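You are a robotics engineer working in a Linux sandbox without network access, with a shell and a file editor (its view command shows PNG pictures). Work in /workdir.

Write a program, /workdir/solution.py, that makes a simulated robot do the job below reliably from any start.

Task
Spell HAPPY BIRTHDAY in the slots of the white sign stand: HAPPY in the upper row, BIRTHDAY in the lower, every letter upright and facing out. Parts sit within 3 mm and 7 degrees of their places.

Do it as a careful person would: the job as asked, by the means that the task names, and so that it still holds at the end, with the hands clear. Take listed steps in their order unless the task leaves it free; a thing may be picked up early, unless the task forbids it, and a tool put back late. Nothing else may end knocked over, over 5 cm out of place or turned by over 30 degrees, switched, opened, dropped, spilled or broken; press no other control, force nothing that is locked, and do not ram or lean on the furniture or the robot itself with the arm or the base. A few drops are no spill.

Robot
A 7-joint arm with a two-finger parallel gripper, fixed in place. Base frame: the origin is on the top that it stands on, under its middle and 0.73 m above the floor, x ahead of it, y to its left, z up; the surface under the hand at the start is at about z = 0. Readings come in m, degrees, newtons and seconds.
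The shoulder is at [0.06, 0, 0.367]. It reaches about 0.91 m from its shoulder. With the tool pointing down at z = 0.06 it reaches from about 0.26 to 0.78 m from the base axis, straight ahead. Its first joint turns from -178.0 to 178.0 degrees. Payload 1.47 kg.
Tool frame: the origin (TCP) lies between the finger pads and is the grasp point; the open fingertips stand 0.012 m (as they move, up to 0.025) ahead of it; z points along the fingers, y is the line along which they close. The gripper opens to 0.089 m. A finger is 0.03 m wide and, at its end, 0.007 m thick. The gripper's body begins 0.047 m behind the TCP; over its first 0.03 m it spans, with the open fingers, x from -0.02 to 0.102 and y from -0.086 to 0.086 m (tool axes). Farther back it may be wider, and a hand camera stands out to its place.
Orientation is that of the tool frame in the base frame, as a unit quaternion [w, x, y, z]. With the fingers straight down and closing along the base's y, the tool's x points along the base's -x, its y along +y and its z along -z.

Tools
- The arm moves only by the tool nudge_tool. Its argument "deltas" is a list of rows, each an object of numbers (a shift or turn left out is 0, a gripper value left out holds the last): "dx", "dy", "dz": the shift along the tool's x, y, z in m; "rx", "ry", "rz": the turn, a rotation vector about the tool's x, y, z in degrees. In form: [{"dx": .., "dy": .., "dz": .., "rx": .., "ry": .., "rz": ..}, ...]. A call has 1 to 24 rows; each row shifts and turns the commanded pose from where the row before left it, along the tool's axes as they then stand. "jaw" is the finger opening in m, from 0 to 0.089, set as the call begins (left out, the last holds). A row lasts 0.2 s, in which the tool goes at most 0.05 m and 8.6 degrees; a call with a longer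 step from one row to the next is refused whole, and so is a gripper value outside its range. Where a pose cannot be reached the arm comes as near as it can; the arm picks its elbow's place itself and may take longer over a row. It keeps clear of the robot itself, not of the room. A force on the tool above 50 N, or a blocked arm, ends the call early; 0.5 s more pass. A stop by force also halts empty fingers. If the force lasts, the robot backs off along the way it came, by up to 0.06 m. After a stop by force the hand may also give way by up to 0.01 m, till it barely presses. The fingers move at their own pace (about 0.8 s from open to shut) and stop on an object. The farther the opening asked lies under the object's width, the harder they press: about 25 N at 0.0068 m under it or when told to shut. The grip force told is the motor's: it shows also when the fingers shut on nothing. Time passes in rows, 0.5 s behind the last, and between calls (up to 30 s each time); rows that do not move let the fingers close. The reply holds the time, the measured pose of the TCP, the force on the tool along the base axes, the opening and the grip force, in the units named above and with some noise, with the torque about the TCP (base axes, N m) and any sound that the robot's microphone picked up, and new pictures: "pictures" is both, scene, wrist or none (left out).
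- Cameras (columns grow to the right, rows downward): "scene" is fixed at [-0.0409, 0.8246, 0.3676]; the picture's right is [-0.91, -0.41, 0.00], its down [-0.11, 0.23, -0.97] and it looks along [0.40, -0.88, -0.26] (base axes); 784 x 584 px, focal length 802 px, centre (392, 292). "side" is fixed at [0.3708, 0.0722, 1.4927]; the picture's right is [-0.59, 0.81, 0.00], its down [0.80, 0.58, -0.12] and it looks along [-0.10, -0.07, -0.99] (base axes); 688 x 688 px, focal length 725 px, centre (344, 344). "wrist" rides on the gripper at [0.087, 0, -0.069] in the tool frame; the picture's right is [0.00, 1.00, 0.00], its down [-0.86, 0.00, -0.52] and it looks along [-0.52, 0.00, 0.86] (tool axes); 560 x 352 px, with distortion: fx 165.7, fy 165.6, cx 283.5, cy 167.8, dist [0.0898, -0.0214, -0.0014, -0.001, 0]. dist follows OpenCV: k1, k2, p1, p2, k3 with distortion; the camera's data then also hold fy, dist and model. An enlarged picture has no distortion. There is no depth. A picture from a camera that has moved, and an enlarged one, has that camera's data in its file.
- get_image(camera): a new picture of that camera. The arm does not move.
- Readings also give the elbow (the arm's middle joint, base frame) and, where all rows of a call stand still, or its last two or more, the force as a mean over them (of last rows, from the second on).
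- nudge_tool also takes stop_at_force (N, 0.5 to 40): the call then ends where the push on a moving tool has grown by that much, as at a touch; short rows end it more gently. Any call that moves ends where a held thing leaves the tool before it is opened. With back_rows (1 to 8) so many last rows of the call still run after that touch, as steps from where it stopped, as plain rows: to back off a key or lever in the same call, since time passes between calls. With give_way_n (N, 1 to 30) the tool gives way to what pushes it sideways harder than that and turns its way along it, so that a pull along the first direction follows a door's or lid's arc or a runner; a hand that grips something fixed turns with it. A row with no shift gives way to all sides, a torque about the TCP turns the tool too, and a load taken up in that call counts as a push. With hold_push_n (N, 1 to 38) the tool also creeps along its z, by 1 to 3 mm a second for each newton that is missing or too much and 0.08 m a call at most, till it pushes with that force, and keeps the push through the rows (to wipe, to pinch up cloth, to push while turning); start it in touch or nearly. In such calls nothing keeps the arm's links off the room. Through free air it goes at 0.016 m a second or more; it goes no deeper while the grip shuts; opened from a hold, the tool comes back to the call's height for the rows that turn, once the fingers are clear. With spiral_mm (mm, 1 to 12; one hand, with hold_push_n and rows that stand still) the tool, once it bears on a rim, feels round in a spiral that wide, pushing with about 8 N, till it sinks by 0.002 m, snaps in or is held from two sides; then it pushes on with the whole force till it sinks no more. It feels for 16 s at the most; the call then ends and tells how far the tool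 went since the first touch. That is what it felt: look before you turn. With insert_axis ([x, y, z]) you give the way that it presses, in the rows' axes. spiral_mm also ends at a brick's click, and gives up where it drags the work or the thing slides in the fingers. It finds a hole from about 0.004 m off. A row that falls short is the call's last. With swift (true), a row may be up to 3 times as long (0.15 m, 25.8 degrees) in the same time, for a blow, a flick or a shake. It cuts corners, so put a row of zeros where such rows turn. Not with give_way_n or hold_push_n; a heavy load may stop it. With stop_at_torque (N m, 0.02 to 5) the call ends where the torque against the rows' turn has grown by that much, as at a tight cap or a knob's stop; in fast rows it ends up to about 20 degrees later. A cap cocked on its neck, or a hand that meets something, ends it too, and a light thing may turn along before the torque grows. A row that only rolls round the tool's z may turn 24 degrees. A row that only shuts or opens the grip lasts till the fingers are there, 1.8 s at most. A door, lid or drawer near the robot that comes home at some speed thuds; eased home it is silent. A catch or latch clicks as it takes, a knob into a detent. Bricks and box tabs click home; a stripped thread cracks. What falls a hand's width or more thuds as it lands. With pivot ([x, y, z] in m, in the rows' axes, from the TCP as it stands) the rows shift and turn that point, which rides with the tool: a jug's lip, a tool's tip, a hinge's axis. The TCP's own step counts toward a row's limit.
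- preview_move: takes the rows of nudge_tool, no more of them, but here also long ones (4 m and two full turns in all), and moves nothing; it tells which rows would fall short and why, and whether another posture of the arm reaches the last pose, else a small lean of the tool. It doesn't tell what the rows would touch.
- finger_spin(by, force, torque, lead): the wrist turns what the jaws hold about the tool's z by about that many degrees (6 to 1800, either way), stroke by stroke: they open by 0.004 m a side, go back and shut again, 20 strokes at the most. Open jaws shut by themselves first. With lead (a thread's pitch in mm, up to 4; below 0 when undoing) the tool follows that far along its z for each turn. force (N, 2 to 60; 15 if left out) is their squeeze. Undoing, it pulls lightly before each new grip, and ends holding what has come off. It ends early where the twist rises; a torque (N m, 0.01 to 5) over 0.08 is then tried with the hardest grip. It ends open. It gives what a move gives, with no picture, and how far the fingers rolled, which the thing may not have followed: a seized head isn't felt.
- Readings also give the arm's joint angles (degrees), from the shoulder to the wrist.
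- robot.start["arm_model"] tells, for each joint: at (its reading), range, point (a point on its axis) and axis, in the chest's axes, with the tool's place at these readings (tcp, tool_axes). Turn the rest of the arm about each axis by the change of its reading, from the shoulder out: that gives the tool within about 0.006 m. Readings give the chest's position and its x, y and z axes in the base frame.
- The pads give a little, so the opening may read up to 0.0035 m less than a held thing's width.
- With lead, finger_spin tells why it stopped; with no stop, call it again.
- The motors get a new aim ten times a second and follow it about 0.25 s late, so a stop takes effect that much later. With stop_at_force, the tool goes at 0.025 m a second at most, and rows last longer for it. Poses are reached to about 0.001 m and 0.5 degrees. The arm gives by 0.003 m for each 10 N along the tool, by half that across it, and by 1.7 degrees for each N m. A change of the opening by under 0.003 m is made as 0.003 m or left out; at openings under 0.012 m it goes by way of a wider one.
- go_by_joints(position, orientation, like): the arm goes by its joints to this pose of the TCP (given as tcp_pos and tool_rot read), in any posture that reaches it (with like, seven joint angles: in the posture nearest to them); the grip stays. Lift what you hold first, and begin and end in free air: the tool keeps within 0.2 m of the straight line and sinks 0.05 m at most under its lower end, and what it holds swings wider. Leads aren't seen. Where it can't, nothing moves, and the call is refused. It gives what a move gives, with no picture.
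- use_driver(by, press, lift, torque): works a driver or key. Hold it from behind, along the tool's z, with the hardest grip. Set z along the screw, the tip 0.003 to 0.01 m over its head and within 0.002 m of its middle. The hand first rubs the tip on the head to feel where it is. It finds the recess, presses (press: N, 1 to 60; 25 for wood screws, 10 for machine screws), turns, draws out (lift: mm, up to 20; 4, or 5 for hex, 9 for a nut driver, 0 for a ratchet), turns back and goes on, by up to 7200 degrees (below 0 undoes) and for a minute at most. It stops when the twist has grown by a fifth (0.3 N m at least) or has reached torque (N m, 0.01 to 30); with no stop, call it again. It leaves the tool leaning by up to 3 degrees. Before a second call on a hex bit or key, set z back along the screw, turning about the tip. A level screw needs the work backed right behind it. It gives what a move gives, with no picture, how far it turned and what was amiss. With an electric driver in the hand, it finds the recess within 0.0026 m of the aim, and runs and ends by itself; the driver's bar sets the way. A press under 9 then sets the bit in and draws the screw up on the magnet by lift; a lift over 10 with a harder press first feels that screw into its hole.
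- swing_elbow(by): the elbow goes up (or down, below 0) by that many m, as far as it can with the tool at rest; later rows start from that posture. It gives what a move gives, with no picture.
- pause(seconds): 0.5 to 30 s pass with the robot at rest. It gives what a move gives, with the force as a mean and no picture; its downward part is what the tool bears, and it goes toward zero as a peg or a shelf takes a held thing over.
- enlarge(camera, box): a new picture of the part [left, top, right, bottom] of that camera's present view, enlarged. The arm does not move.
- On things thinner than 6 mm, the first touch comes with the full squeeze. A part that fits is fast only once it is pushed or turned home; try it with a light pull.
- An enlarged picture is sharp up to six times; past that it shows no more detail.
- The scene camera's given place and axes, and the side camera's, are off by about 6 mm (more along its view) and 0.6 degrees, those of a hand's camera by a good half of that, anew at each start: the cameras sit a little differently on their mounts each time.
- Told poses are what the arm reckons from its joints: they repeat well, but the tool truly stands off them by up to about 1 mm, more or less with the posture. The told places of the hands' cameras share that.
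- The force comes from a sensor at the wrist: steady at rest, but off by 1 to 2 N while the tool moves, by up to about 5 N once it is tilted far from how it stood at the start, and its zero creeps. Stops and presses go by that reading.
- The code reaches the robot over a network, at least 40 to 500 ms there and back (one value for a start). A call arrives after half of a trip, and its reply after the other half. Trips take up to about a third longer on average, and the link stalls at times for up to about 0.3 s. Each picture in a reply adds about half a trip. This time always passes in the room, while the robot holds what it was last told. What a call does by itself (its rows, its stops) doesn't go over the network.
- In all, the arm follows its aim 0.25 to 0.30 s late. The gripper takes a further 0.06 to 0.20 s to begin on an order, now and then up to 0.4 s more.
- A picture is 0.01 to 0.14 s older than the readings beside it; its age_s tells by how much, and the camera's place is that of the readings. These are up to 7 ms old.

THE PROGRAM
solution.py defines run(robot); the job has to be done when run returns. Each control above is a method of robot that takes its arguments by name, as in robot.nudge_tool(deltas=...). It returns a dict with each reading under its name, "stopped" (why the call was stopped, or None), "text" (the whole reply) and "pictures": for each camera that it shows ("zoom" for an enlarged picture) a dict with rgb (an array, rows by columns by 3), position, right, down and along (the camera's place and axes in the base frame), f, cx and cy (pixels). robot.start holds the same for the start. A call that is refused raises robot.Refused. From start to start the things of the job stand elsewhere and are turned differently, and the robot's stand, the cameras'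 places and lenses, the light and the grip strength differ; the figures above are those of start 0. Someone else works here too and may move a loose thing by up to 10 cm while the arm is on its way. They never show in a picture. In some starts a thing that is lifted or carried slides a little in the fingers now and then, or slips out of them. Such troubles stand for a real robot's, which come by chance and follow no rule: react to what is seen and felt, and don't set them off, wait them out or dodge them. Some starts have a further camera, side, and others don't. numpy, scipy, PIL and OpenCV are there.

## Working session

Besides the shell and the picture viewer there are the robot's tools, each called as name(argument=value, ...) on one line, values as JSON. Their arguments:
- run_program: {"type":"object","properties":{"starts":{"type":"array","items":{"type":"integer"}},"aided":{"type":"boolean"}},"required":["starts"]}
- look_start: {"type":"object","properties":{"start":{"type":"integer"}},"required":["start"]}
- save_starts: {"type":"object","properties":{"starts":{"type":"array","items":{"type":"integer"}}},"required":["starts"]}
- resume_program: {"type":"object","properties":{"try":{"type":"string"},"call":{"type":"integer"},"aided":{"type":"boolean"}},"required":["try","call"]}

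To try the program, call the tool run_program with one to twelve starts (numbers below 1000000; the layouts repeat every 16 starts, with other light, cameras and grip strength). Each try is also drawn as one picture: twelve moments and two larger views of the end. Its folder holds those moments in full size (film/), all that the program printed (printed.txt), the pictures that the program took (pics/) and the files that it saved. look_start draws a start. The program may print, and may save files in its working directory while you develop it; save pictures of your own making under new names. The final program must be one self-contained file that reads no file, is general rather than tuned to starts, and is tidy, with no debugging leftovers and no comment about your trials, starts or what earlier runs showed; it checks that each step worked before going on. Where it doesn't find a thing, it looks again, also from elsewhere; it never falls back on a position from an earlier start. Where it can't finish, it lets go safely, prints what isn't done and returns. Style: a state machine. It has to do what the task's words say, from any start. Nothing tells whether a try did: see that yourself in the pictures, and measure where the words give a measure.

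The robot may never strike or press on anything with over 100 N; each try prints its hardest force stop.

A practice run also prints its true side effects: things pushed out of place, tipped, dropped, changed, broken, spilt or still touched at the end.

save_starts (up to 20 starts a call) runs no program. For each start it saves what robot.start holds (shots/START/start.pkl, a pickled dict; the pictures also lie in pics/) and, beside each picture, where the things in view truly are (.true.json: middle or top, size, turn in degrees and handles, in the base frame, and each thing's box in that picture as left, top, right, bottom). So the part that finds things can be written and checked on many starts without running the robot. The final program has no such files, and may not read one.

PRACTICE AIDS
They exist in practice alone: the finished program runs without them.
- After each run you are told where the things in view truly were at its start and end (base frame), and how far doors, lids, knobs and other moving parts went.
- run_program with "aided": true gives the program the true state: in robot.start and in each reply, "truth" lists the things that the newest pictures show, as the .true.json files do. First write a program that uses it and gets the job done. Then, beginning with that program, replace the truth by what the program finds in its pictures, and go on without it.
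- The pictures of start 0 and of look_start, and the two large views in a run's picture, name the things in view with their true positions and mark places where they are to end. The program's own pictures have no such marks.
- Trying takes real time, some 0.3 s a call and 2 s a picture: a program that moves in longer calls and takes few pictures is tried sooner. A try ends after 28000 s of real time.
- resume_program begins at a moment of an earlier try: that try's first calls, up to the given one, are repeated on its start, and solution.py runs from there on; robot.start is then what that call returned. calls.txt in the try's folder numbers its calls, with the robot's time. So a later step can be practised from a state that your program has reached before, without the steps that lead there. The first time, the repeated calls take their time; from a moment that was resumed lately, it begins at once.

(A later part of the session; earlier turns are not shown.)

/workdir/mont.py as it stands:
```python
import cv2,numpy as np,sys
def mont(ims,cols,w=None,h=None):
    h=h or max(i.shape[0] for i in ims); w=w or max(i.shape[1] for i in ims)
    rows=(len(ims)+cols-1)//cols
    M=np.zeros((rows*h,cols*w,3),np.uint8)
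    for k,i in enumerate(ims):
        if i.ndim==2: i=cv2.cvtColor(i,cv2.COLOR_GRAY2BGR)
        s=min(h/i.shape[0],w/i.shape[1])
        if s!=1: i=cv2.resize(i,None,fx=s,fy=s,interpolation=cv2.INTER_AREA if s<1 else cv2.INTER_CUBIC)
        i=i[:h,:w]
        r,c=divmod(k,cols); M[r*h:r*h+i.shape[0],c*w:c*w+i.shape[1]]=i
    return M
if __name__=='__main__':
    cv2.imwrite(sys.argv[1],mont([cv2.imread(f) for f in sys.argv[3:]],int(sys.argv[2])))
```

View /workdir/v/a.png

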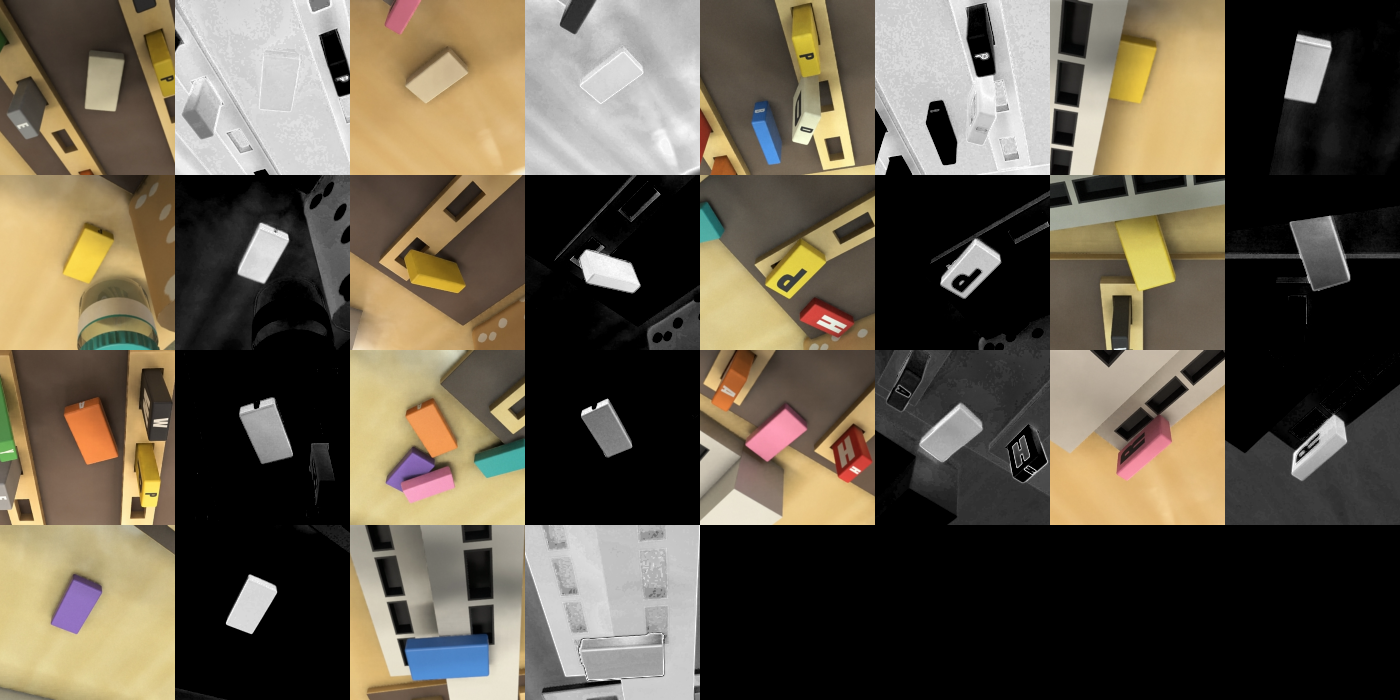

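```bash
cd /workdir && ls && cat build.sh && wc -l src/*.py dev/*.py dat.py && cat src/a_head.py src/b_kin.py
```

```text
__pycache__
build.sh
dat.py
dev
ex.py
ex2.py
ex_common.py
fitgeo.py
geo.py
kin.py
mont.py
pics
runs
shots
solution.py
sph.py
src
start0
summ.py
t_plan.py
t_plan2.py
v
#!/bin/bash
cd /workdir; cat src/*.py "$@" > solution.py; python3 -m py_compile solution.py && wc -l solution.py
   85 src/a_head.py
  195 src/b_kin.py
  119 src/c_view.py
  264 src/d_fit.py
   69 src/d_read.py
  129 src/e_arm.py
   81 src/f_plan.py
  259 src/g_job.py
   28 dev/drops.py
   50 dev/log.py
   16 dev/p1.py
   40 dat.py
 1335 total
"""Spell HAPPY BIRTHDAY in the sign stand with the letter tiles from the two boards.

All lengths are in metres and all angles in degrees. A pose is a 4 x 4 matrix in the base frame.
The frames of tile, board and stand have z up, x along the reading direction and the front at -y.
"""
import enum
import itertools

import cv2
import numpy as np
from scipy.ndimage import gaussian_filter1d
from scipy.optimize import linear_sum_assignment
from scipy.spatial.transform import Rotation

# ---------------------------------------------------------------- poses


def pose(position=(0, 0, 0), turn=(0, 0, 0)):
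    """The pose at `position`, turned by the rotation vector `turn`."""
    result = np.eye(4)
    result[:3, :3] = Rotation.from_rotvec(turn, degrees=True).as_matrix()
    result[:3, 3] = position
    return result


def shift(x=0.0, y=0.0, z=0.0):
    return pose((x, y, z))


def turn(x=0.0, y=0.0, z=0.0):
    return pose(turn=(x, y, z))


def inv(frame):
    return np.linalg.inv(frame)


def apply(frame, points):
    return np.asarray(points, float) @ frame[:3, :3].T + frame[:3, 3]


def rotation_of(frame):
    return Rotation.from_matrix(frame[:3, :3]).as_rotvec(degrees=True)


def heading(frame):
    return np.degrees(np.arctan2(frame[1, 0], frame[0, 0]))


def lean(frame):
    """How far the frame's z is from pointing up."""
    return np.degrees(np.arccos(np.clip(frame[2, 2], -1, 1)))


def apart(one, other):
    """Distance and angle between two poses."""
    step = inv(one) @ other
    return np.linalg.norm(step[:3, 3]), np.linalg.norm(rotation_of(step))


def at_height(frame, z):
    return shift(z=z - frame[2, 3]) @ frame


def unit(vectors):
    return vectors / np.maximum(np.linalg.norm(vectors, axis=-1, keepdims=True), 1e-12)


def overlay(points, onto):
    """The level shift and turn that lays points best on others."""
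    one, other = (each[:, 0] + 1j * each[:, 1] for each in (points, onto))
    angle = np.angle(np.vdot(one - one.mean(), other - other.mean()), deg=True)
    return shift(*onto.mean(0)) @ turn(z=angle) @ shift(*-points.mean(0))


def corners(half):
    return np.array(list(itertools.product((-1, 1), repeat=3))) * half


def first(entry):
    return entry[0]


DOWN = turn(x=180)


# ---------------------------------------------------------------- arm kinematics

SHOULDER = np.array([0.06, 0.0, 0.367])
UPPER_ARM = np.array([0.0525, 0.0, 0.293])
FOREARM = np.array([-0.0775, 0.0, 0.3426])
HAND = np.array([-0.076, 0.0, 0.247])
TOOL_AT_ZERO = np.diag([-1.0, -1.0, 1.0])
LIMITS = np.array([[-175, 175], [-116, 118], [-175, 175], [28, 181], [-175, 175], [-95, 178], [-175, 175.0]])
LIMIT_COMFORT = np.array([15, 15, 15, 8, 12, 15, 15.0])

# Balls (link, centre, radius) that roughly fill the robot. Link 0 is the fixed part, link 7 the tool.
INNER_BALLS = [(0, (0, 0, -0.24), 0.055), (0, (0, 0, -0.17), 0.048), (0, (0, 0, -0.1), 0.048),
               (1, (0, 0, 0), 0.052), (2, (0, 0.06, 0), 0.052), (2, (0, 0.095, 0), 0.05),
               (2, (0, 0.075, 0.07), 0.05), (2, (0, 0.02, 0.13), 0.048)]
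OUTER_BALLS = [(5, (0, -0.04, -0.11), 0.03), (5, (0, -0.075, -0.05), 0.028), (5, (0, -0.06, 0), 0.04),
               (6, (0, 0, 0), 0.04), (6, (-0.076, 0, 0), 0.045), (6, (-0.076, 0, 0.07), 0.042),
               (7, (0, 0, -0.09), 0.045), (7, (0.085, 0, -0.07), 0.025)]
ELBOW_BALLS = [(2, (0, 0.075, 0.07), 0.05), (2, (0, 0, 0.19), 0.05), (3, (0, 0, 0), 0.06),
               (4, (0, -0.08, 0), 0.05), (4, (-0.06, -0.05, 0.07), 0.05)]
MAST, MAST_RADIUS = np.array([-0.095, 0.165]), 0.03
HAND_EXTREMES = np.array([(0, 0, 0.055), (0.1, 0, -0.05), (0, 0.06, 0), (0, -0.06, 0)])
CLEAR_Z = 0.128
TURNING_ARM = (-13.0, 0.0, 136.0)
VIA_SPREAD = np.array([15, 20, 15, 20, 20, 20, 10.0])


def about(axis, degrees):
    """A stack of rotation matrices about the y (1) or z (2) axis."""
    cos, sin = np.cos(np.radians(degrees)), np.sin(np.radians(degrees))
    i, j = (axis + 1) % 3, (axis + 2) % 3
    result = np.zeros(cos.shape + (3, 3))
    result[..., axis, axis] = 1
    result[..., i, i], result[..., j, j], result[..., i, j], result[..., j, i] = cos, cos, -sin, sin
    return result


def links(joints):
    """Origins and axes of the links 0 to 7 for a stack of postures."""
    origins = [np.tile(SHOULDER, (len(joints), 1))]
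    axes = [np.tile(np.eye(3), (len(joints), 1, 1))]
    for i in range(7):
        axes.append(axes[-1] @ about(1 if i % 2 else 2, joints[:, i]))
        offset = {2: UPPER_ARM, 4: FOREARM, 6: HAND}.get(i, np.zeros(3))
        origins.append(origins[-1] + axes[-1 if i == 2 else -2] @ offset)
    axes[7] = axes[7] @ TOOL_AT_ZERO
    return origins, axes


def postures(tool, spacing=3.0):
    """The postures that put the tool at a pose, one for each branch and sampled angle of the last joint."""
    plain = np.degrees(np.arctan2(tool[1, 3], tool[0, 3] - SHOULDER[0])) - heading(tool)
    q7 = plain + np.arange(0, 360, spacing)
    hand = tool[:3, :3] @ TOOL_AT_ZERO @ about(2, -q7)
    wrist = tool[:3, 3] - SHOULDER - hand @ HAND
    upper, fore = np.linalg.norm(UPPER_ARM), np.linalg.norm(FOREARM)
    straight = np.arctan2(UPPER_ARM[0], UPPER_ARM[2]) - np.arctan2(FOREARM[0], FOREARM[2])
    found = []
    with np.errstate(invalid="ignore"):
        q4 = np.degrees(straight + np.arccos(((wrist ** 2).sum(1) - upper ** 2 - fore ** 2) / (2 * upper * fore)))
        in_forearm = about(1, -q4) @ UPPER_ARM + FOREARM
        in_hand = np.einsum("nji,nj->ni", hand, wrist)
        roll = np.degrees(np.arcsin(-in_hand[:, 1] / in_forearm[:, 0]))
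        for q5, sign in itertools.product((roll, 180 - roll), (1, -1)):
            q6 = np.degrees(np.arctan2(in_forearm[:, 0] * np.cos(np.radians(q5)), in_forearm[:, 2])
                            - np.arctan2(in_hand[:, 0], in_hand[:, 2]))
            arm = hand @ about(1, -q6) @ about(2, -q5) @ about(1, -q4)
            q1 = np.degrees(np.arctan2(sign * arm[:, 1, 2], sign * arm[:, 0, 2]))
            q2 = np.degrees(sign * np.arccos(np.clip(arm[:, 2, 2], -1, 1)))
            q3 = np.degrees(np.arctan2(sign * arm[:, 2, 1], -sign * arm[:, 2, 0]))
            found.append(np.stack([q1, q2, q3, q4, q5, q6, q7], 1))
    found = np.concatenate(found)
    middle = LIMITS.mean(1)
    found = (found[np.isfinite(found).all(1)] - middle + 180) % 360 - 180 + middle
    return found[((found > LIMITS[:, 0] + 2) & (found < LIMITS[:, 1] - 2)).all(1)]


def body_gap(origins, axes):
    """The narrowest gap between the hand and the robot's own body, or between the elbow and the mast."""
    def placed(balls):
        return (np.stack([origins[k] + axes[k] @ np.array(centre, float) for k, centre, _ in balls], 1),
                np.array([radius for _, _, radius in balls]))

    (inner, inner_r), (outer, outer_r), (elbow, elbow_r) = map(placed, (INNER_BALLS, OUTER_BALLS, ELBOW_BALLS))
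    gap = (np.linalg.norm(inner[:, :, None] - outer[:, None], axis=-1) - inner_r[:, None] - outer_r).min((1, 2))
    return np.minimum(gap, (np.linalg.norm(elbow[..., :2] - MAST, axis=-1) - elbow_r - MAST_RADIUS).min(1))


def strain(joints):
    """How awkward postures are: near a joint's end, near the robot's own body, or with the elbow swung out."""
    origins, axes = links(joints)
    margin = np.minimum(joints - LIMITS[:, 0], LIMITS[:, 1] - joints)
    swing = np.degrees(np.arcsin(np.minimum(np.abs(axes[4][:, 2, 1]), 1)))
    return (150 * (np.maximum(1 - margin / LIMIT_COMFORT, 0) ** 2).sum(1) + 1000 * (margin < 1).any(1)
            + 150 * np.maximum(1 - body_gap(origins, axes) / 0.06, 0) ** 2 + 1000 * (origins[3][:, 2] < 0.3)
            + swing + 0.25 * np.abs(joints[:, 4]) + 0.15 * np.abs(joints[:, 2]))


def follow(joints, target):
    """Predict a straight move from each posture: the end postures and the worst strain on the way."""
    origins, axes = links(joints)
    start, start_axes = origins[7], axes[7]
    swing = Rotation.from_matrix(target[:3, :3] @ start_axes[0].T).as_rotvec()
    length = max(np.linalg.norm(target[:3, 3] - start[0]), 0.3 * np.linalg.norm(swing), 1e-3)
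    steps = int(np.ceil(length / 0.005))
    worst = np.zeros(len(joints))
    for share in np.arange(1, steps + 1) / steps:
        aim = start + (target[:3, 3] - start) * share
        aim_axes = Rotation.from_rotvec(swing * share).as_matrix() @ start_axes
        before = joints
        for _ in range(3):
            origins, axes = links(joints)
            spins = np.stack([axes[i + 1][:, :, 1 if i % 2 else 2] for i in range(7)], 1)
            arms = origins[7][:, None] - np.stack(origins[1:], 1)
            jacobian = np.concatenate([np.cross(spins, arms), spins], 2)
            error = np.concatenate([aim - origins[7], 0.5 * np.cross(axes[7], aim_axes, axis=1).sum(2)], 1)
            square = jacobian.transpose(0, 2, 1) @ jacobian + 1e-6 * np.eye(6)
            joints = joints + np.degrees(jacobian @ np.linalg.solve(square, error[..., None]))[..., 0]
        degrees_per_mm = np.abs(joints - before).max(1) * steps / length / 1000
        short = np.linalg.norm(error[:, :3], axis=1) > 0.002
        worst = np.maximum(worst, strain(joints) + 25 * degrees_per_mm + 1000 * short)
    return joints, worst


def plan(path):
    """Postures for a path's first pose from which straight moves reach the others: (costs, postures), best first."""
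    if any(len(postures(tool, 6.0)) == 0 for tool in path[1:]):
        return np.zeros(0), np.zeros((0, 7))
    starts = postures(path[0])
    if len(starts) == 0:
        return np.zeros(0), starts
    cost = strain(starts)
    keep = np.argsort(cost)[:120]
    starts, cost, joints = starts[keep], cost[keep], starts[keep]
    for tool in path[1:]:
        joints, worst = follow(joints, tool)
        cost = np.maximum(cost, worst)
    order = [i for i in np.argsort(cost) if cost[i] < 1000]
    return cost[order], starts[order]


def path_cost(path):
    costs, _ = plan(path)
    return costs[0] if len(costs) else np.inf


def tool_at(joints):
    origins, axes = links(joints[None])
    result = shift(*origins[7][0])
    result[:3, :3] = axes[7][0]
    return result


def room(joints):
    """For each posture: the height of the lowest point of the hand and a held tile, and the gap to the body."""
    origins, axes = links(joints)
    return (origins[7][:, None, 2] + axes[7][:, 2] @ HAND_EXTREMES.T).min(1), body_gap(origins, axes)


def route(start, end):
    """Postures through which a move by the joints stays high and clear of the body, or None."""
    heights, gaps = room(np.array([start, end]))
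    floor, least_gap = min(CLEAR_Z, heights.min() - 0.003), min(0.03, gaps.min() - 0.003)

    def free(ways):
        height, gap = room(ways.reshape(-1, 7))
        return ((height > floor) & (gap > least_gap)).reshape(ways.shape[:-1]).all(0)

    if free(np.linspace(start, end, 30)):
        return [end]
    dice = np.random.default_rng(0)
    stops = start + dice.uniform(0, 1, (400, 1)) * (end - start) + dice.normal(0, 1, (400, 7)) * VIA_SPREAD
    stops = np.clip(stops, LIMITS[:, 0] + 8, LIMITS[:, 1] - 8)
    stops = stops[free(np.linspace(start, stops, 20)) & free(np.linspace(stops, end, 20))]
    if len(stops) == 0:
        return None
    detour = np.linalg.norm(stops - start, axis=1) + np.linalg.norm(stops - end, axis=1)
    return [stops[np.argmin(detour + 0.1 * strain(stops))], end]


def turning_stops(start, end):
    """Postures in which the wrist is straightened and turned over, high above the table."""
    sweep = end[4] - start[4]
    if abs(sweep) < 70:
        return []
    places = links(np.array([start, end]))[0][7] - SHOULDER
    arm = [np.degrees(np.arctan2(places[:, 1], places[:, 0])).mean(), *TURNING_ARM]
    roll = np.clip(end[6], max(-165, -165 - sweep), min(165, 165 - sweep))
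    return [np.array([*arm, start[4], 0, roll + sweep]), np.array([*arm, end[4], 0, roll])]


def bow(start, end):
    """How far the tool leaves the straight line in a move by the joints."""
    one, middle, other = links(np.linspace(start, end, 3))[0][7]
    return np.linalg.norm(middle - (one + other) / 2)
```

```bash
cd /workdir && cat src/c_view.py src/d_fit.py
```

```text
# ---------------------------------------------------------------- pictures

TIP_OPEN, TIP_SHUT, JAW_MAX = 0.012, 0.025, 0.089
# A finger's thickness between two distances from its tip.
FINGER = [(0.008, 0, 0.02), (0.012, 0.02, 0.038), (0.028, 0.038, 0.05), (0.046, 0.05, 0.09)]
WORK_AREA = np.array([[0.05, -0.88], [0.9, 0.88]])
CELL = 0.0025
ROBOT_BOXES = [(shift(0, 0.0375, 0.047), np.array([0.14, 0.175, 0.047])),
               (shift(0, 0, 0.25), np.array([0.07, 0.07, 0.25]))]


def camera_pose(picture):
    result = shift(*picture["position"])
    result[:3, :3] = Rotation.from_matrix(np.array([picture[k] for k in ("right", "down", "along")]).T).as_matrix()
    return result


def tip_reach(jaw):
    """How far the fingertips stand ahead of the TCP."""
    return TIP_SHUT - (TIP_SHUT - TIP_OPEN) * (jaw / JAW_MAX) ** 2.5


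def gripper_boxes(jaw):
    """Boxes (pose in the tool frame, half size) that fill the gripper's body, fingers and finger links."""
    tip, boxes = tip_reach(jaw), [(shift(z=-0.1), np.array([0.036, 0.055, 0.054]))]
    for side, (thick, front, back) in itertools.product((1, -1), FINGER):
        middle = shift(y=side * (jaw + thick) / 2, z=tip - (front + back) / 2)
        boxes.append((middle, np.array([0.015, thick / 2, (back - front) / 2])))
    return boxes


def grown(boxes, by):
    return [(frame, half + by) for frame, half in boxes]


def placed(frame, boxes):
    return [(frame @ middle, half) for middle, half in boxes]


def hidden(eye, points, boxes):
    """Which points are hidden from the eye by any of the boxes."""
    result = np.zeros(len(points), bool)
    for frame, half in boxes:
        back = inv(frame)
        origin = apply(back, eye)
        ray = apply(back, points) - origin
        ray[np.abs(ray) < 1e-9] = 1e-9
        one, other = (-half - origin) / ray, (half - origin) / ray
        enter, leave = np.minimum(one, other).max(1), np.maximum(one, other).min(1)
        result |= (enter < leave) & (enter < 1) & (leave > 0)
    return result


def lookup(image, pixels):
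    """Interpolate an image at an array of pixel positions."""
    flat = (pixels.reshape(-1, 2) - 0.5).astype(np.float32)
    grid = np.pad(flat, ((0, -len(flat) % 256 + 256), (0, 0))).reshape(-1, 256, 2)
    values = cv2.remap(image, grid, None, cv2.INTER_LINEAR, borderMode=cv2.BORDER_REPLICATE)
    return values.reshape(-1, *image.shape[2:])[:len(flat)].reshape(*pixels.shape[:-1], *image.shape[2:])


class View:
    """An undistorted picture of the wrist camera, with the hand's pose when it was taken."""

    def __init__(self, picture, tool, mount, jaw):
        self.image = cv2.GaussianBlur(picture["rgb"].astype(np.float32), (0, 0), 0.7)
        self.size = np.array(self.image.shape[1::-1])
        self.focal, self.centre = picture["f"], np.array([picture["cx"], picture["cy"]])
        self.tool, self.mount, self.jaw = tool, mount, jaw

    @property
    def camera(self):
        return self.tool @ self.mount

    @property
    def eye(self):
        return self.camera[:3, 3]

    def project(self, points):
        local = apply(inv(self.camera), points)
        return self.centre + self.focal * local[..., :2] / np.maximum(local[..., 2:], 1e-4)

    def shows(self, points, boxes=(), border=3):
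        """Which points lie in the picture, behind neither the gripper nor any of the boxes."""
        pixels = self.project(points)
        inside = ((pixels > border) & (pixels < self.size - border)).all(-1)
        gripper = placed(self.tool, grown(gripper_boxes(self.jaw), 0.002))
        inside[inside] = ~hidden(self.eye, points[inside], [*gripper, *boxes])
        return inside

    def colours(self, points):
        return lookup(self.image, self.project(points))


def table_grid(z):
    xs, ys = (np.arange(low, high, CELL) for low, high in WORK_AREA.T)
    return np.stack(np.broadcast_arrays(xs[:, None], ys, z), -1)


def top_views(views, z):
    """Each view laid on the plane at height z, with the table's colour as (1, 1, 1), and how sharp it is there."""
    grid = table_grid(z)
    pictures, weights = [], []
    for view in views:
        weight = view.shows(grid, ROBOT_BOXES) * (view.focal * (view.eye[2] - z)
                                                  / ((grid - view.eye) ** 2).sum(-1)) ** 3
        picture = view.colours(grid)
        sample = picture[::4, ::4][weight[::4, ::4] > 0.15 * weight.max()]
        warm = sample[sample[:, 0] > 1.25 * sample[:, 2]]
        pictures.append(picture / np.median(warm if len(warm) > 50 else sample, axis=0))
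        weights.append(weight)
    return np.array(pictures), np.array(weights)


def mosaic(views, z):
    pictures, weights = top_views(views, z)
    return (((pictures * weights[..., None]).sum(0) + 1) / (weights.sum(0)[..., None] + 1)).astype(np.float32)


# ---------------------------------------------------------------- the things

TILE = np.array([0.014, 0.006, 0.026])
TILE_ROUNDING = 0.0012
ROWS = (("BIRTHDAY", -0.031, 0.024), ("HAPPY", 0.030, 0.066))
SLOT, SLOT_PITCH, SLOT_DEPTH = np.array([0.0155, 0.0075]), 0.035, 0.012
SLOTS = [(letter, shift((i - (len(word) - 1) / 2) * SLOT_PITCH, y, z))
         for word, y, z in ROWS for i, letter in enumerate(word)]
SEATS = [slot @ shift(z=TILE[2] - SLOT_DEPTH) for _, slot in SLOTS]
STAND_BOXES = [(shift(0, -0.026, 0.012), np.array([0.15, 0.028, 0.012])),
               (shift(0, 0.028, 0.033), np.array([0.15, 0.026, 0.033]))]
RACK_TOP, RACKED_Z = 0.019, 0.035
RACKS = [(shift(0, y, RACK_TOP - 0.005), np.array([0.12, 0.016, 0.005])) for y in (-0.055, 0.055)]
BOARD_BOXES = [(shift(0, -0.0265, 0.0045), np.array([0.134, 0.1385, 0.0045])), *RACKS]
POCKETS = [shift(x, y, RACKED_Z) for y in (-0.055, 0.055) for x in (-0.093, -0.031, 0.031, 0.093)]


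def bounds(boxes, margin=0.0):
    return np.concatenate([apply(frame, corners(half + margin)) for frame, half in boxes])


# ---------------------------------------------------------------- finding the stand and the boards from afar


def match(layers, count, turns):
    """The best places for a pattern. A layer is a top view and its patches (middle, half size, weight)."""
    reach = np.arange(-72, 73) * CELL
    grid = np.stack(np.broadcast_arrays(reach[:, None], reach, 0), -1)
    best = best_yaw = np.full(layers[0][0].shape, -np.inf)
    for yaw in turns:
        local, score = apply(turn(z=-yaw), grid)[..., :2], 0
        for picture, patches in layers:
            kernel = np.zeros(grid.shape[:2], np.float32)
            for middle, half, weight in patches:
                inside = np.clip((half - np.abs(local - middle[:2])) / CELL + 0.5, 0, 1).prod(-1)
                kernel += weight * inside / inside.sum()
            score = score + cv2.filter2D(picture, -1, kernel, borderType=cv2.BORDER_REPLICATE)
        best, best_yaw = np.maximum(best, score), np.where(score > best, yaw, best_yaw)
    found, places = [], table_grid(0)
    for _ in range(count):
        cell = np.unravel_index(np.argmax(best), best.shape)
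        found.append((best[cell], pose(places[cell], (0, 0, best_yaw[cell]))))
        best = np.where(np.linalg.norm(places - places[cell], axis=-1) < 0.16, -np.inf, best)
    return found


def stand_candidates(views):
    """Places that show two white steps with rows of slots in them: (score, frame), best first."""
    layers = []
    for (word, y, z), (step, half) in zip(ROWS, STAND_BOXES):
        picture = mosaic(views, z)
        white = np.clip(picture[..., 2] / picture[..., 0] - 1, 0, 0.6) * np.clip(2 * picture[..., 2] - 1, 0, 1)
        span = len(word) * SLOT_PITCH / 2
        layers.append((white, [(step[:3, 3], half[:2] - 0.002, 1.6), (np.array([0, y]), (span, 0.006), -0.8),
                               (step[:3, 3], half[:2] + 0.02, -0.5)]))
    return match(layers, 3, range(0, 360, 3))


def board_candidates(views):
    """Places that show two light racks on a dark board: (score, frame), best first."""
    dark = np.clip((0.9 - mosaic(views, RACK_TOP)[..., 0]) / 0.25, 0, 1)
    patches = [(rack[:3, 3], half[:2] - 0.002, -0.5) for rack, half in RACKS]
    patches += [(np.array([0, y]), (0.13, 0.01), 0.22) for y in (-0.14, -0.088, -0.022, 0.022, 0.088)]
    patches += [(np.array([0, 0.135]), (0.13, 0.01), -0.1)]
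    patches += [(np.array([x, 0]), (0.008, 0.1), -0.15) for x in (-0.152, 0.152)]
    return match([(dark, patches)], 4, range(0, 360, 2))


# ---------------------------------------------------------------- fitting models to edges

PROFILE_STEP = 0.5


def likeness(colours, colour):
    """From 0 to 1: how well colours could be the given one under other light."""
    colours, colour = colours + 12, colour + 12
    angle = np.degrees(np.arccos(np.clip(unit(colours) @ unit(colour), -1, 1)))
    brightness = np.log(np.linalg.norm(colours, axis=-1) / np.linalg.norm(colour))
    return np.exp(-0.5 * (angle / 7) ** 2 - 0.5 * (brightness / 0.6) ** 2)


def ahead(profiles, pixels):
    """The profiles read that many pixels farther inward."""
    count = profiles.shape[1]
    return profiles[:, np.clip(np.arange(count) + round(pixels / PROFILE_STEP), 0, count - 1)]


def rectangle(frame, half, spacing, bright):
    """Edge samples (point, direction, way to the brighter side) of a rectangle that is bright (1) or dark (-1)."""
    samples = []
    for axis, side in itertools.product((0, 1), (1, -1)):
        along, out = np.eye(3)[axis], side * np.eye(3)[1 - axis]
        for step in np.linspace(-1, 1, int(2 * half[axis] / spacing) + 2) * (half[axis] - 0.003):
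            samples.append([apply(frame, along * step + out * half[1 - axis]), along, -bright * out])
    return samples


class StandModel:
    """The rims of the slots and the borders of the two steps."""

    samples = np.array([sample for _, slot in SLOTS for sample in rectangle(slot, SLOT, 0.007, -1)]
                       + [sample for step, half in STAND_BOXES
                          for sample in rectangle(step @ shift(z=half[2]), half, 0.014, 1)
                          if sample[0][2] > 0.05 or sample[0][1] < 0.0])

    def __init__(self, seats=()):
        self.boxes = grown(STAND_BOXES, -0.0005) + [(seat, TILE + 0.0005) for seat in seats]

    def edges(self, eye):
        return self.samples

    @staticmethod
    def strength(profiles):
        blue = profiles[..., 2]
        white = np.clip(4 * ahead(blue / (profiles.max(-1) + 1), 2.5) - 2.4, 0, 1)
        return np.maximum(ahead(blue, 1) - ahead(blue, -1), 0) * white / 25


class BlockModel:
    """The outline and the creases of a block with rounded edges whose faces show the given colours."""

    boxes = []

    def __init__(self, palette, half=TILE, rounding=TILE_ROUNDING):
        self.palette, self.half, self.rounding = palette, half, rounding

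    def edges(self, eye):
        core, samples = self.half - self.rounding, []
        for axis, one, other in itertools.product(range(3), (1, -1), (1, -1)):
            along, front, side = np.roll(np.eye(3), -axis, 0) * [[1], [one], [other]]
            middle = (front + side) * core
            least, most = sorted(((eye - middle) @ front, (eye - middle) @ side))
            if least < self.rounding < most:
                out, count = unit(np.cross(along, eye - middle)), 7 + int(core[axis] / 0.005)
                out *= np.sign(out @ middle)
            elif least > 0.3 * most > 0:
                out, count = unit(front + side), 4
            else:
                continue
            for step in np.linspace(-1, 1, count) * (core[axis] - 0.001):
                samples.append([middle + along * step + out * self.rounding, along, -out])
        return np.array(samples)

    def strength(self, profiles):
        like = np.max([likeness(profiles, colour) for colour in self.palette], axis=0)
        inside, outside = ahead(like, 3), ahead(like, -3)
        contrast = np.linalg.norm(ahead(profiles, 1) - ahead(profiles, -1), axis=-1)
        return contrast * np.minimum(2 * inside, 1) * np.clip(0.7 + 2 * (inside - outside), 0.1, 1) / 20


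def edge_profiles(views, model, frame, mount_change, steps, boxes):
    """For each visible edge sample: the edge strength along its normal, and how the parameters move it there."""
    moves = [pose(step[:3], step[3:6]) for step in np.diag(steps)[:, :6]]
    mount_moves = [pose(step[:3], step[3:]) for step in np.diag(steps)[:, 6:]]
    found = []
    for view in views:
        def pixels(points, move=np.eye(4), mount_move=np.eye(4)):
            camera = view.camera @ mount_change @ mount_move
            return view.project(apply(view.camera @ inv(camera) @ frame @ move, points))

        samples = model.edges(apply(inv(frame), view.eye))
        seen = view.shows(apply(frame, samples[:, 0]), [*placed(frame, model.boxes), *boxes], border=8)
        points, along, inward = samples[seen].transpose(1, 0, 2)
        here = pixels(points)
        normal = unit(pixels(points + 1e-4 * along) - here)[:, ::-1] * [1, -1]
        normal *= np.sign(((pixels(points + 1e-4 * inward) - here) * normal).sum(1, keepdims=True))
        slope = np.stack([((pixels(points, *pair) - here) * normal).sum(1) for pair in zip(moves, mount_moves)], 1)
        found.append((view, here, normal, slope))
    return found


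def search_step(strength, offsets, slope, state, share, dice):
    """The parameter step that lays the most samples on edges, found by ever narrower random draws."""
    mean, scatter = np.zeros(len(state)), np.eye(len(state)) * share
    blur = max(np.median(np.linalg.norm(slope, axis=1)) * share / 2, 1.0)
    for _ in range(7):
        width = int(blur / PROFILE_STEP) * 2 + 1
        soft = cv2.dilate(np.tanh(strength).astype(np.float32), np.ones((1, width), np.uint8))
        soft = gaussian_filter1d(soft, width / 4, axis=1)
        steps = mean + dice.normal(0, 1, (1200, len(state))) @ scatter
        index = np.clip(np.rint((steps @ slope.T - offsets[0]) / PROFILE_STEP).astype(int), 0, len(offsets) - 1)
        score = soft[np.arange(len(slope)), index].mean(1) - 0.004 * ((state + steps) ** 2).sum(1)
        elite = steps[np.argsort(-score)[:60]]
        mean = elite.mean(0)
        scatter = 1.3 * np.linalg.cholesky(np.cov(elite.T) + 1e-8 * np.eye(len(state))).T
        blur = max(blur * 0.6, 0.5)
    return mean


def polish_step(strength, offsets, slope, state):
    """The parameter step that lays the samples on their nearest edges, and the share that then lie on one."""
    rows = np.arange(len(slope))
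    peak = np.clip((strength * np.exp(-0.5 * (offsets / 2.5) ** 2)).argmax(1), 2, len(offsets) - 3)
    for _ in range(2):
        peak = np.clip(peak + np.sign(strength[rows, peak + 1] - strength[rows, peak - 1]).astype(int), 2,
                       len(offsets) - 3)
    near = peak[:, None] + np.arange(-2, 3)
    top = strength[rows[:, None], near]
    mass = top - top.min(1, keepdims=True) + 1e-9
    error, trust = (mass * offsets[near]).sum(1) / mass.sum(1), np.minimum(top.max(1), 1)
    step = np.zeros(len(state))
    for _ in range(8):
        weight = 3 * trust / (1 + ((error - slope @ step) / 0.8) ** 2)
        step = np.linalg.solve(slope.T @ (slope * weight[:, None]) + np.eye(len(state)),
                               slope.T @ (weight * error) - state)
    return step, np.mean((np.abs(error - slope @ step) < 1.5) & (trust > 0.3))


def fit(views, model, frame, spread, boxes=(), mount_spread=(0,) * 6):
    """Move a frame until its model's edges lie on those in the views.

    `spread` and `mount_spread` tell how far off the frame and the camera's mount may be, as shifts and turns.
    Returns the frame, the share of the visible samples that lie on an edge, and the change of the mount.
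    """
    spread, state, dice = np.array([*spread, *mount_spread], float), np.zeros(12), np.random.default_rng(0)
    support = 0.0

    def frames():
        change = state * spread
        return frame @ pose(change[:3], change[3:6]), pose(change[6:9], change[9:])

    for share in (1.0, 0.3, 0, 0, 0):
        found = edge_profiles(views, model, *frames(), 0.01 * spread, boxes)
        slope = 100 * np.concatenate([entry[3] for entry in found])
        if len(slope) < 12:
            return frame, 0.0, np.eye(4)
        reach = np.clip(np.ceil(3 * share * np.linalg.norm(slope, axis=1).max()), 8, 150)
        offsets = np.arange(-reach, reach + 0.1, PROFILE_STEP)
        strength = model.strength(np.concatenate([
            lookup(view.image, here[:, None] + normal[:, None] * offsets[:, None]) for view, here, normal, _ in found]))
        if share:
            state = state + search_step(strength, offsets, slope, state, share, dice)
        else:
            step, support = polish_step(strength, offsets, slope, state)
            state = state + step
    return frames()[0], support, frames()[1]


def face_points(half, spacing):
    """Points on the six faces of a block, and the faces' normals there."""
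    points, normals = [], []
    for axis, side in itertools.product(range(3), (1, -1)):
        counts = [1 if i == axis else int(round(2 * half[i] / spacing)) for i in range(3)]
        face = (np.indices(counts).reshape(3, -1).T + 0.5) / counts * 2 - 1
        face[:, axis] = side
        points.append(face * half)
        normals.append(np.tile(side * np.eye(3)[axis], (len(face), 1)))
    return np.concatenate(points), np.concatenate(normals)


def palette_at(views, frame, boxes=()):
    """The main colour of each face that a tile at this pose would show, the largest in the picture first."""
    points, normals = face_points(TILE, 0.002)
    faces = []
    for view, normal in itertools.product(views, np.r_[np.eye(3), -np.eye(3)]):
        facing = unit(apply(inv(frame), view.eye)) @ normal
        shown = apply(frame, points[normals @ normal > 0.5])
        colours = view.colours(shown[view.shows(shown, boxes)]) if facing > 0.3 else []
        if len(colours) >= 20:
            like = max((likeness(colours, choice) for choice in colours[::len(colours) // 12]), key=np.sum)
            faces.append((facing * like.sum(), np.median(colours[like > 0.5], axis=0)))
    return [colour for _, colour in sorted(faces, key=lambda face: -face[0])]
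```

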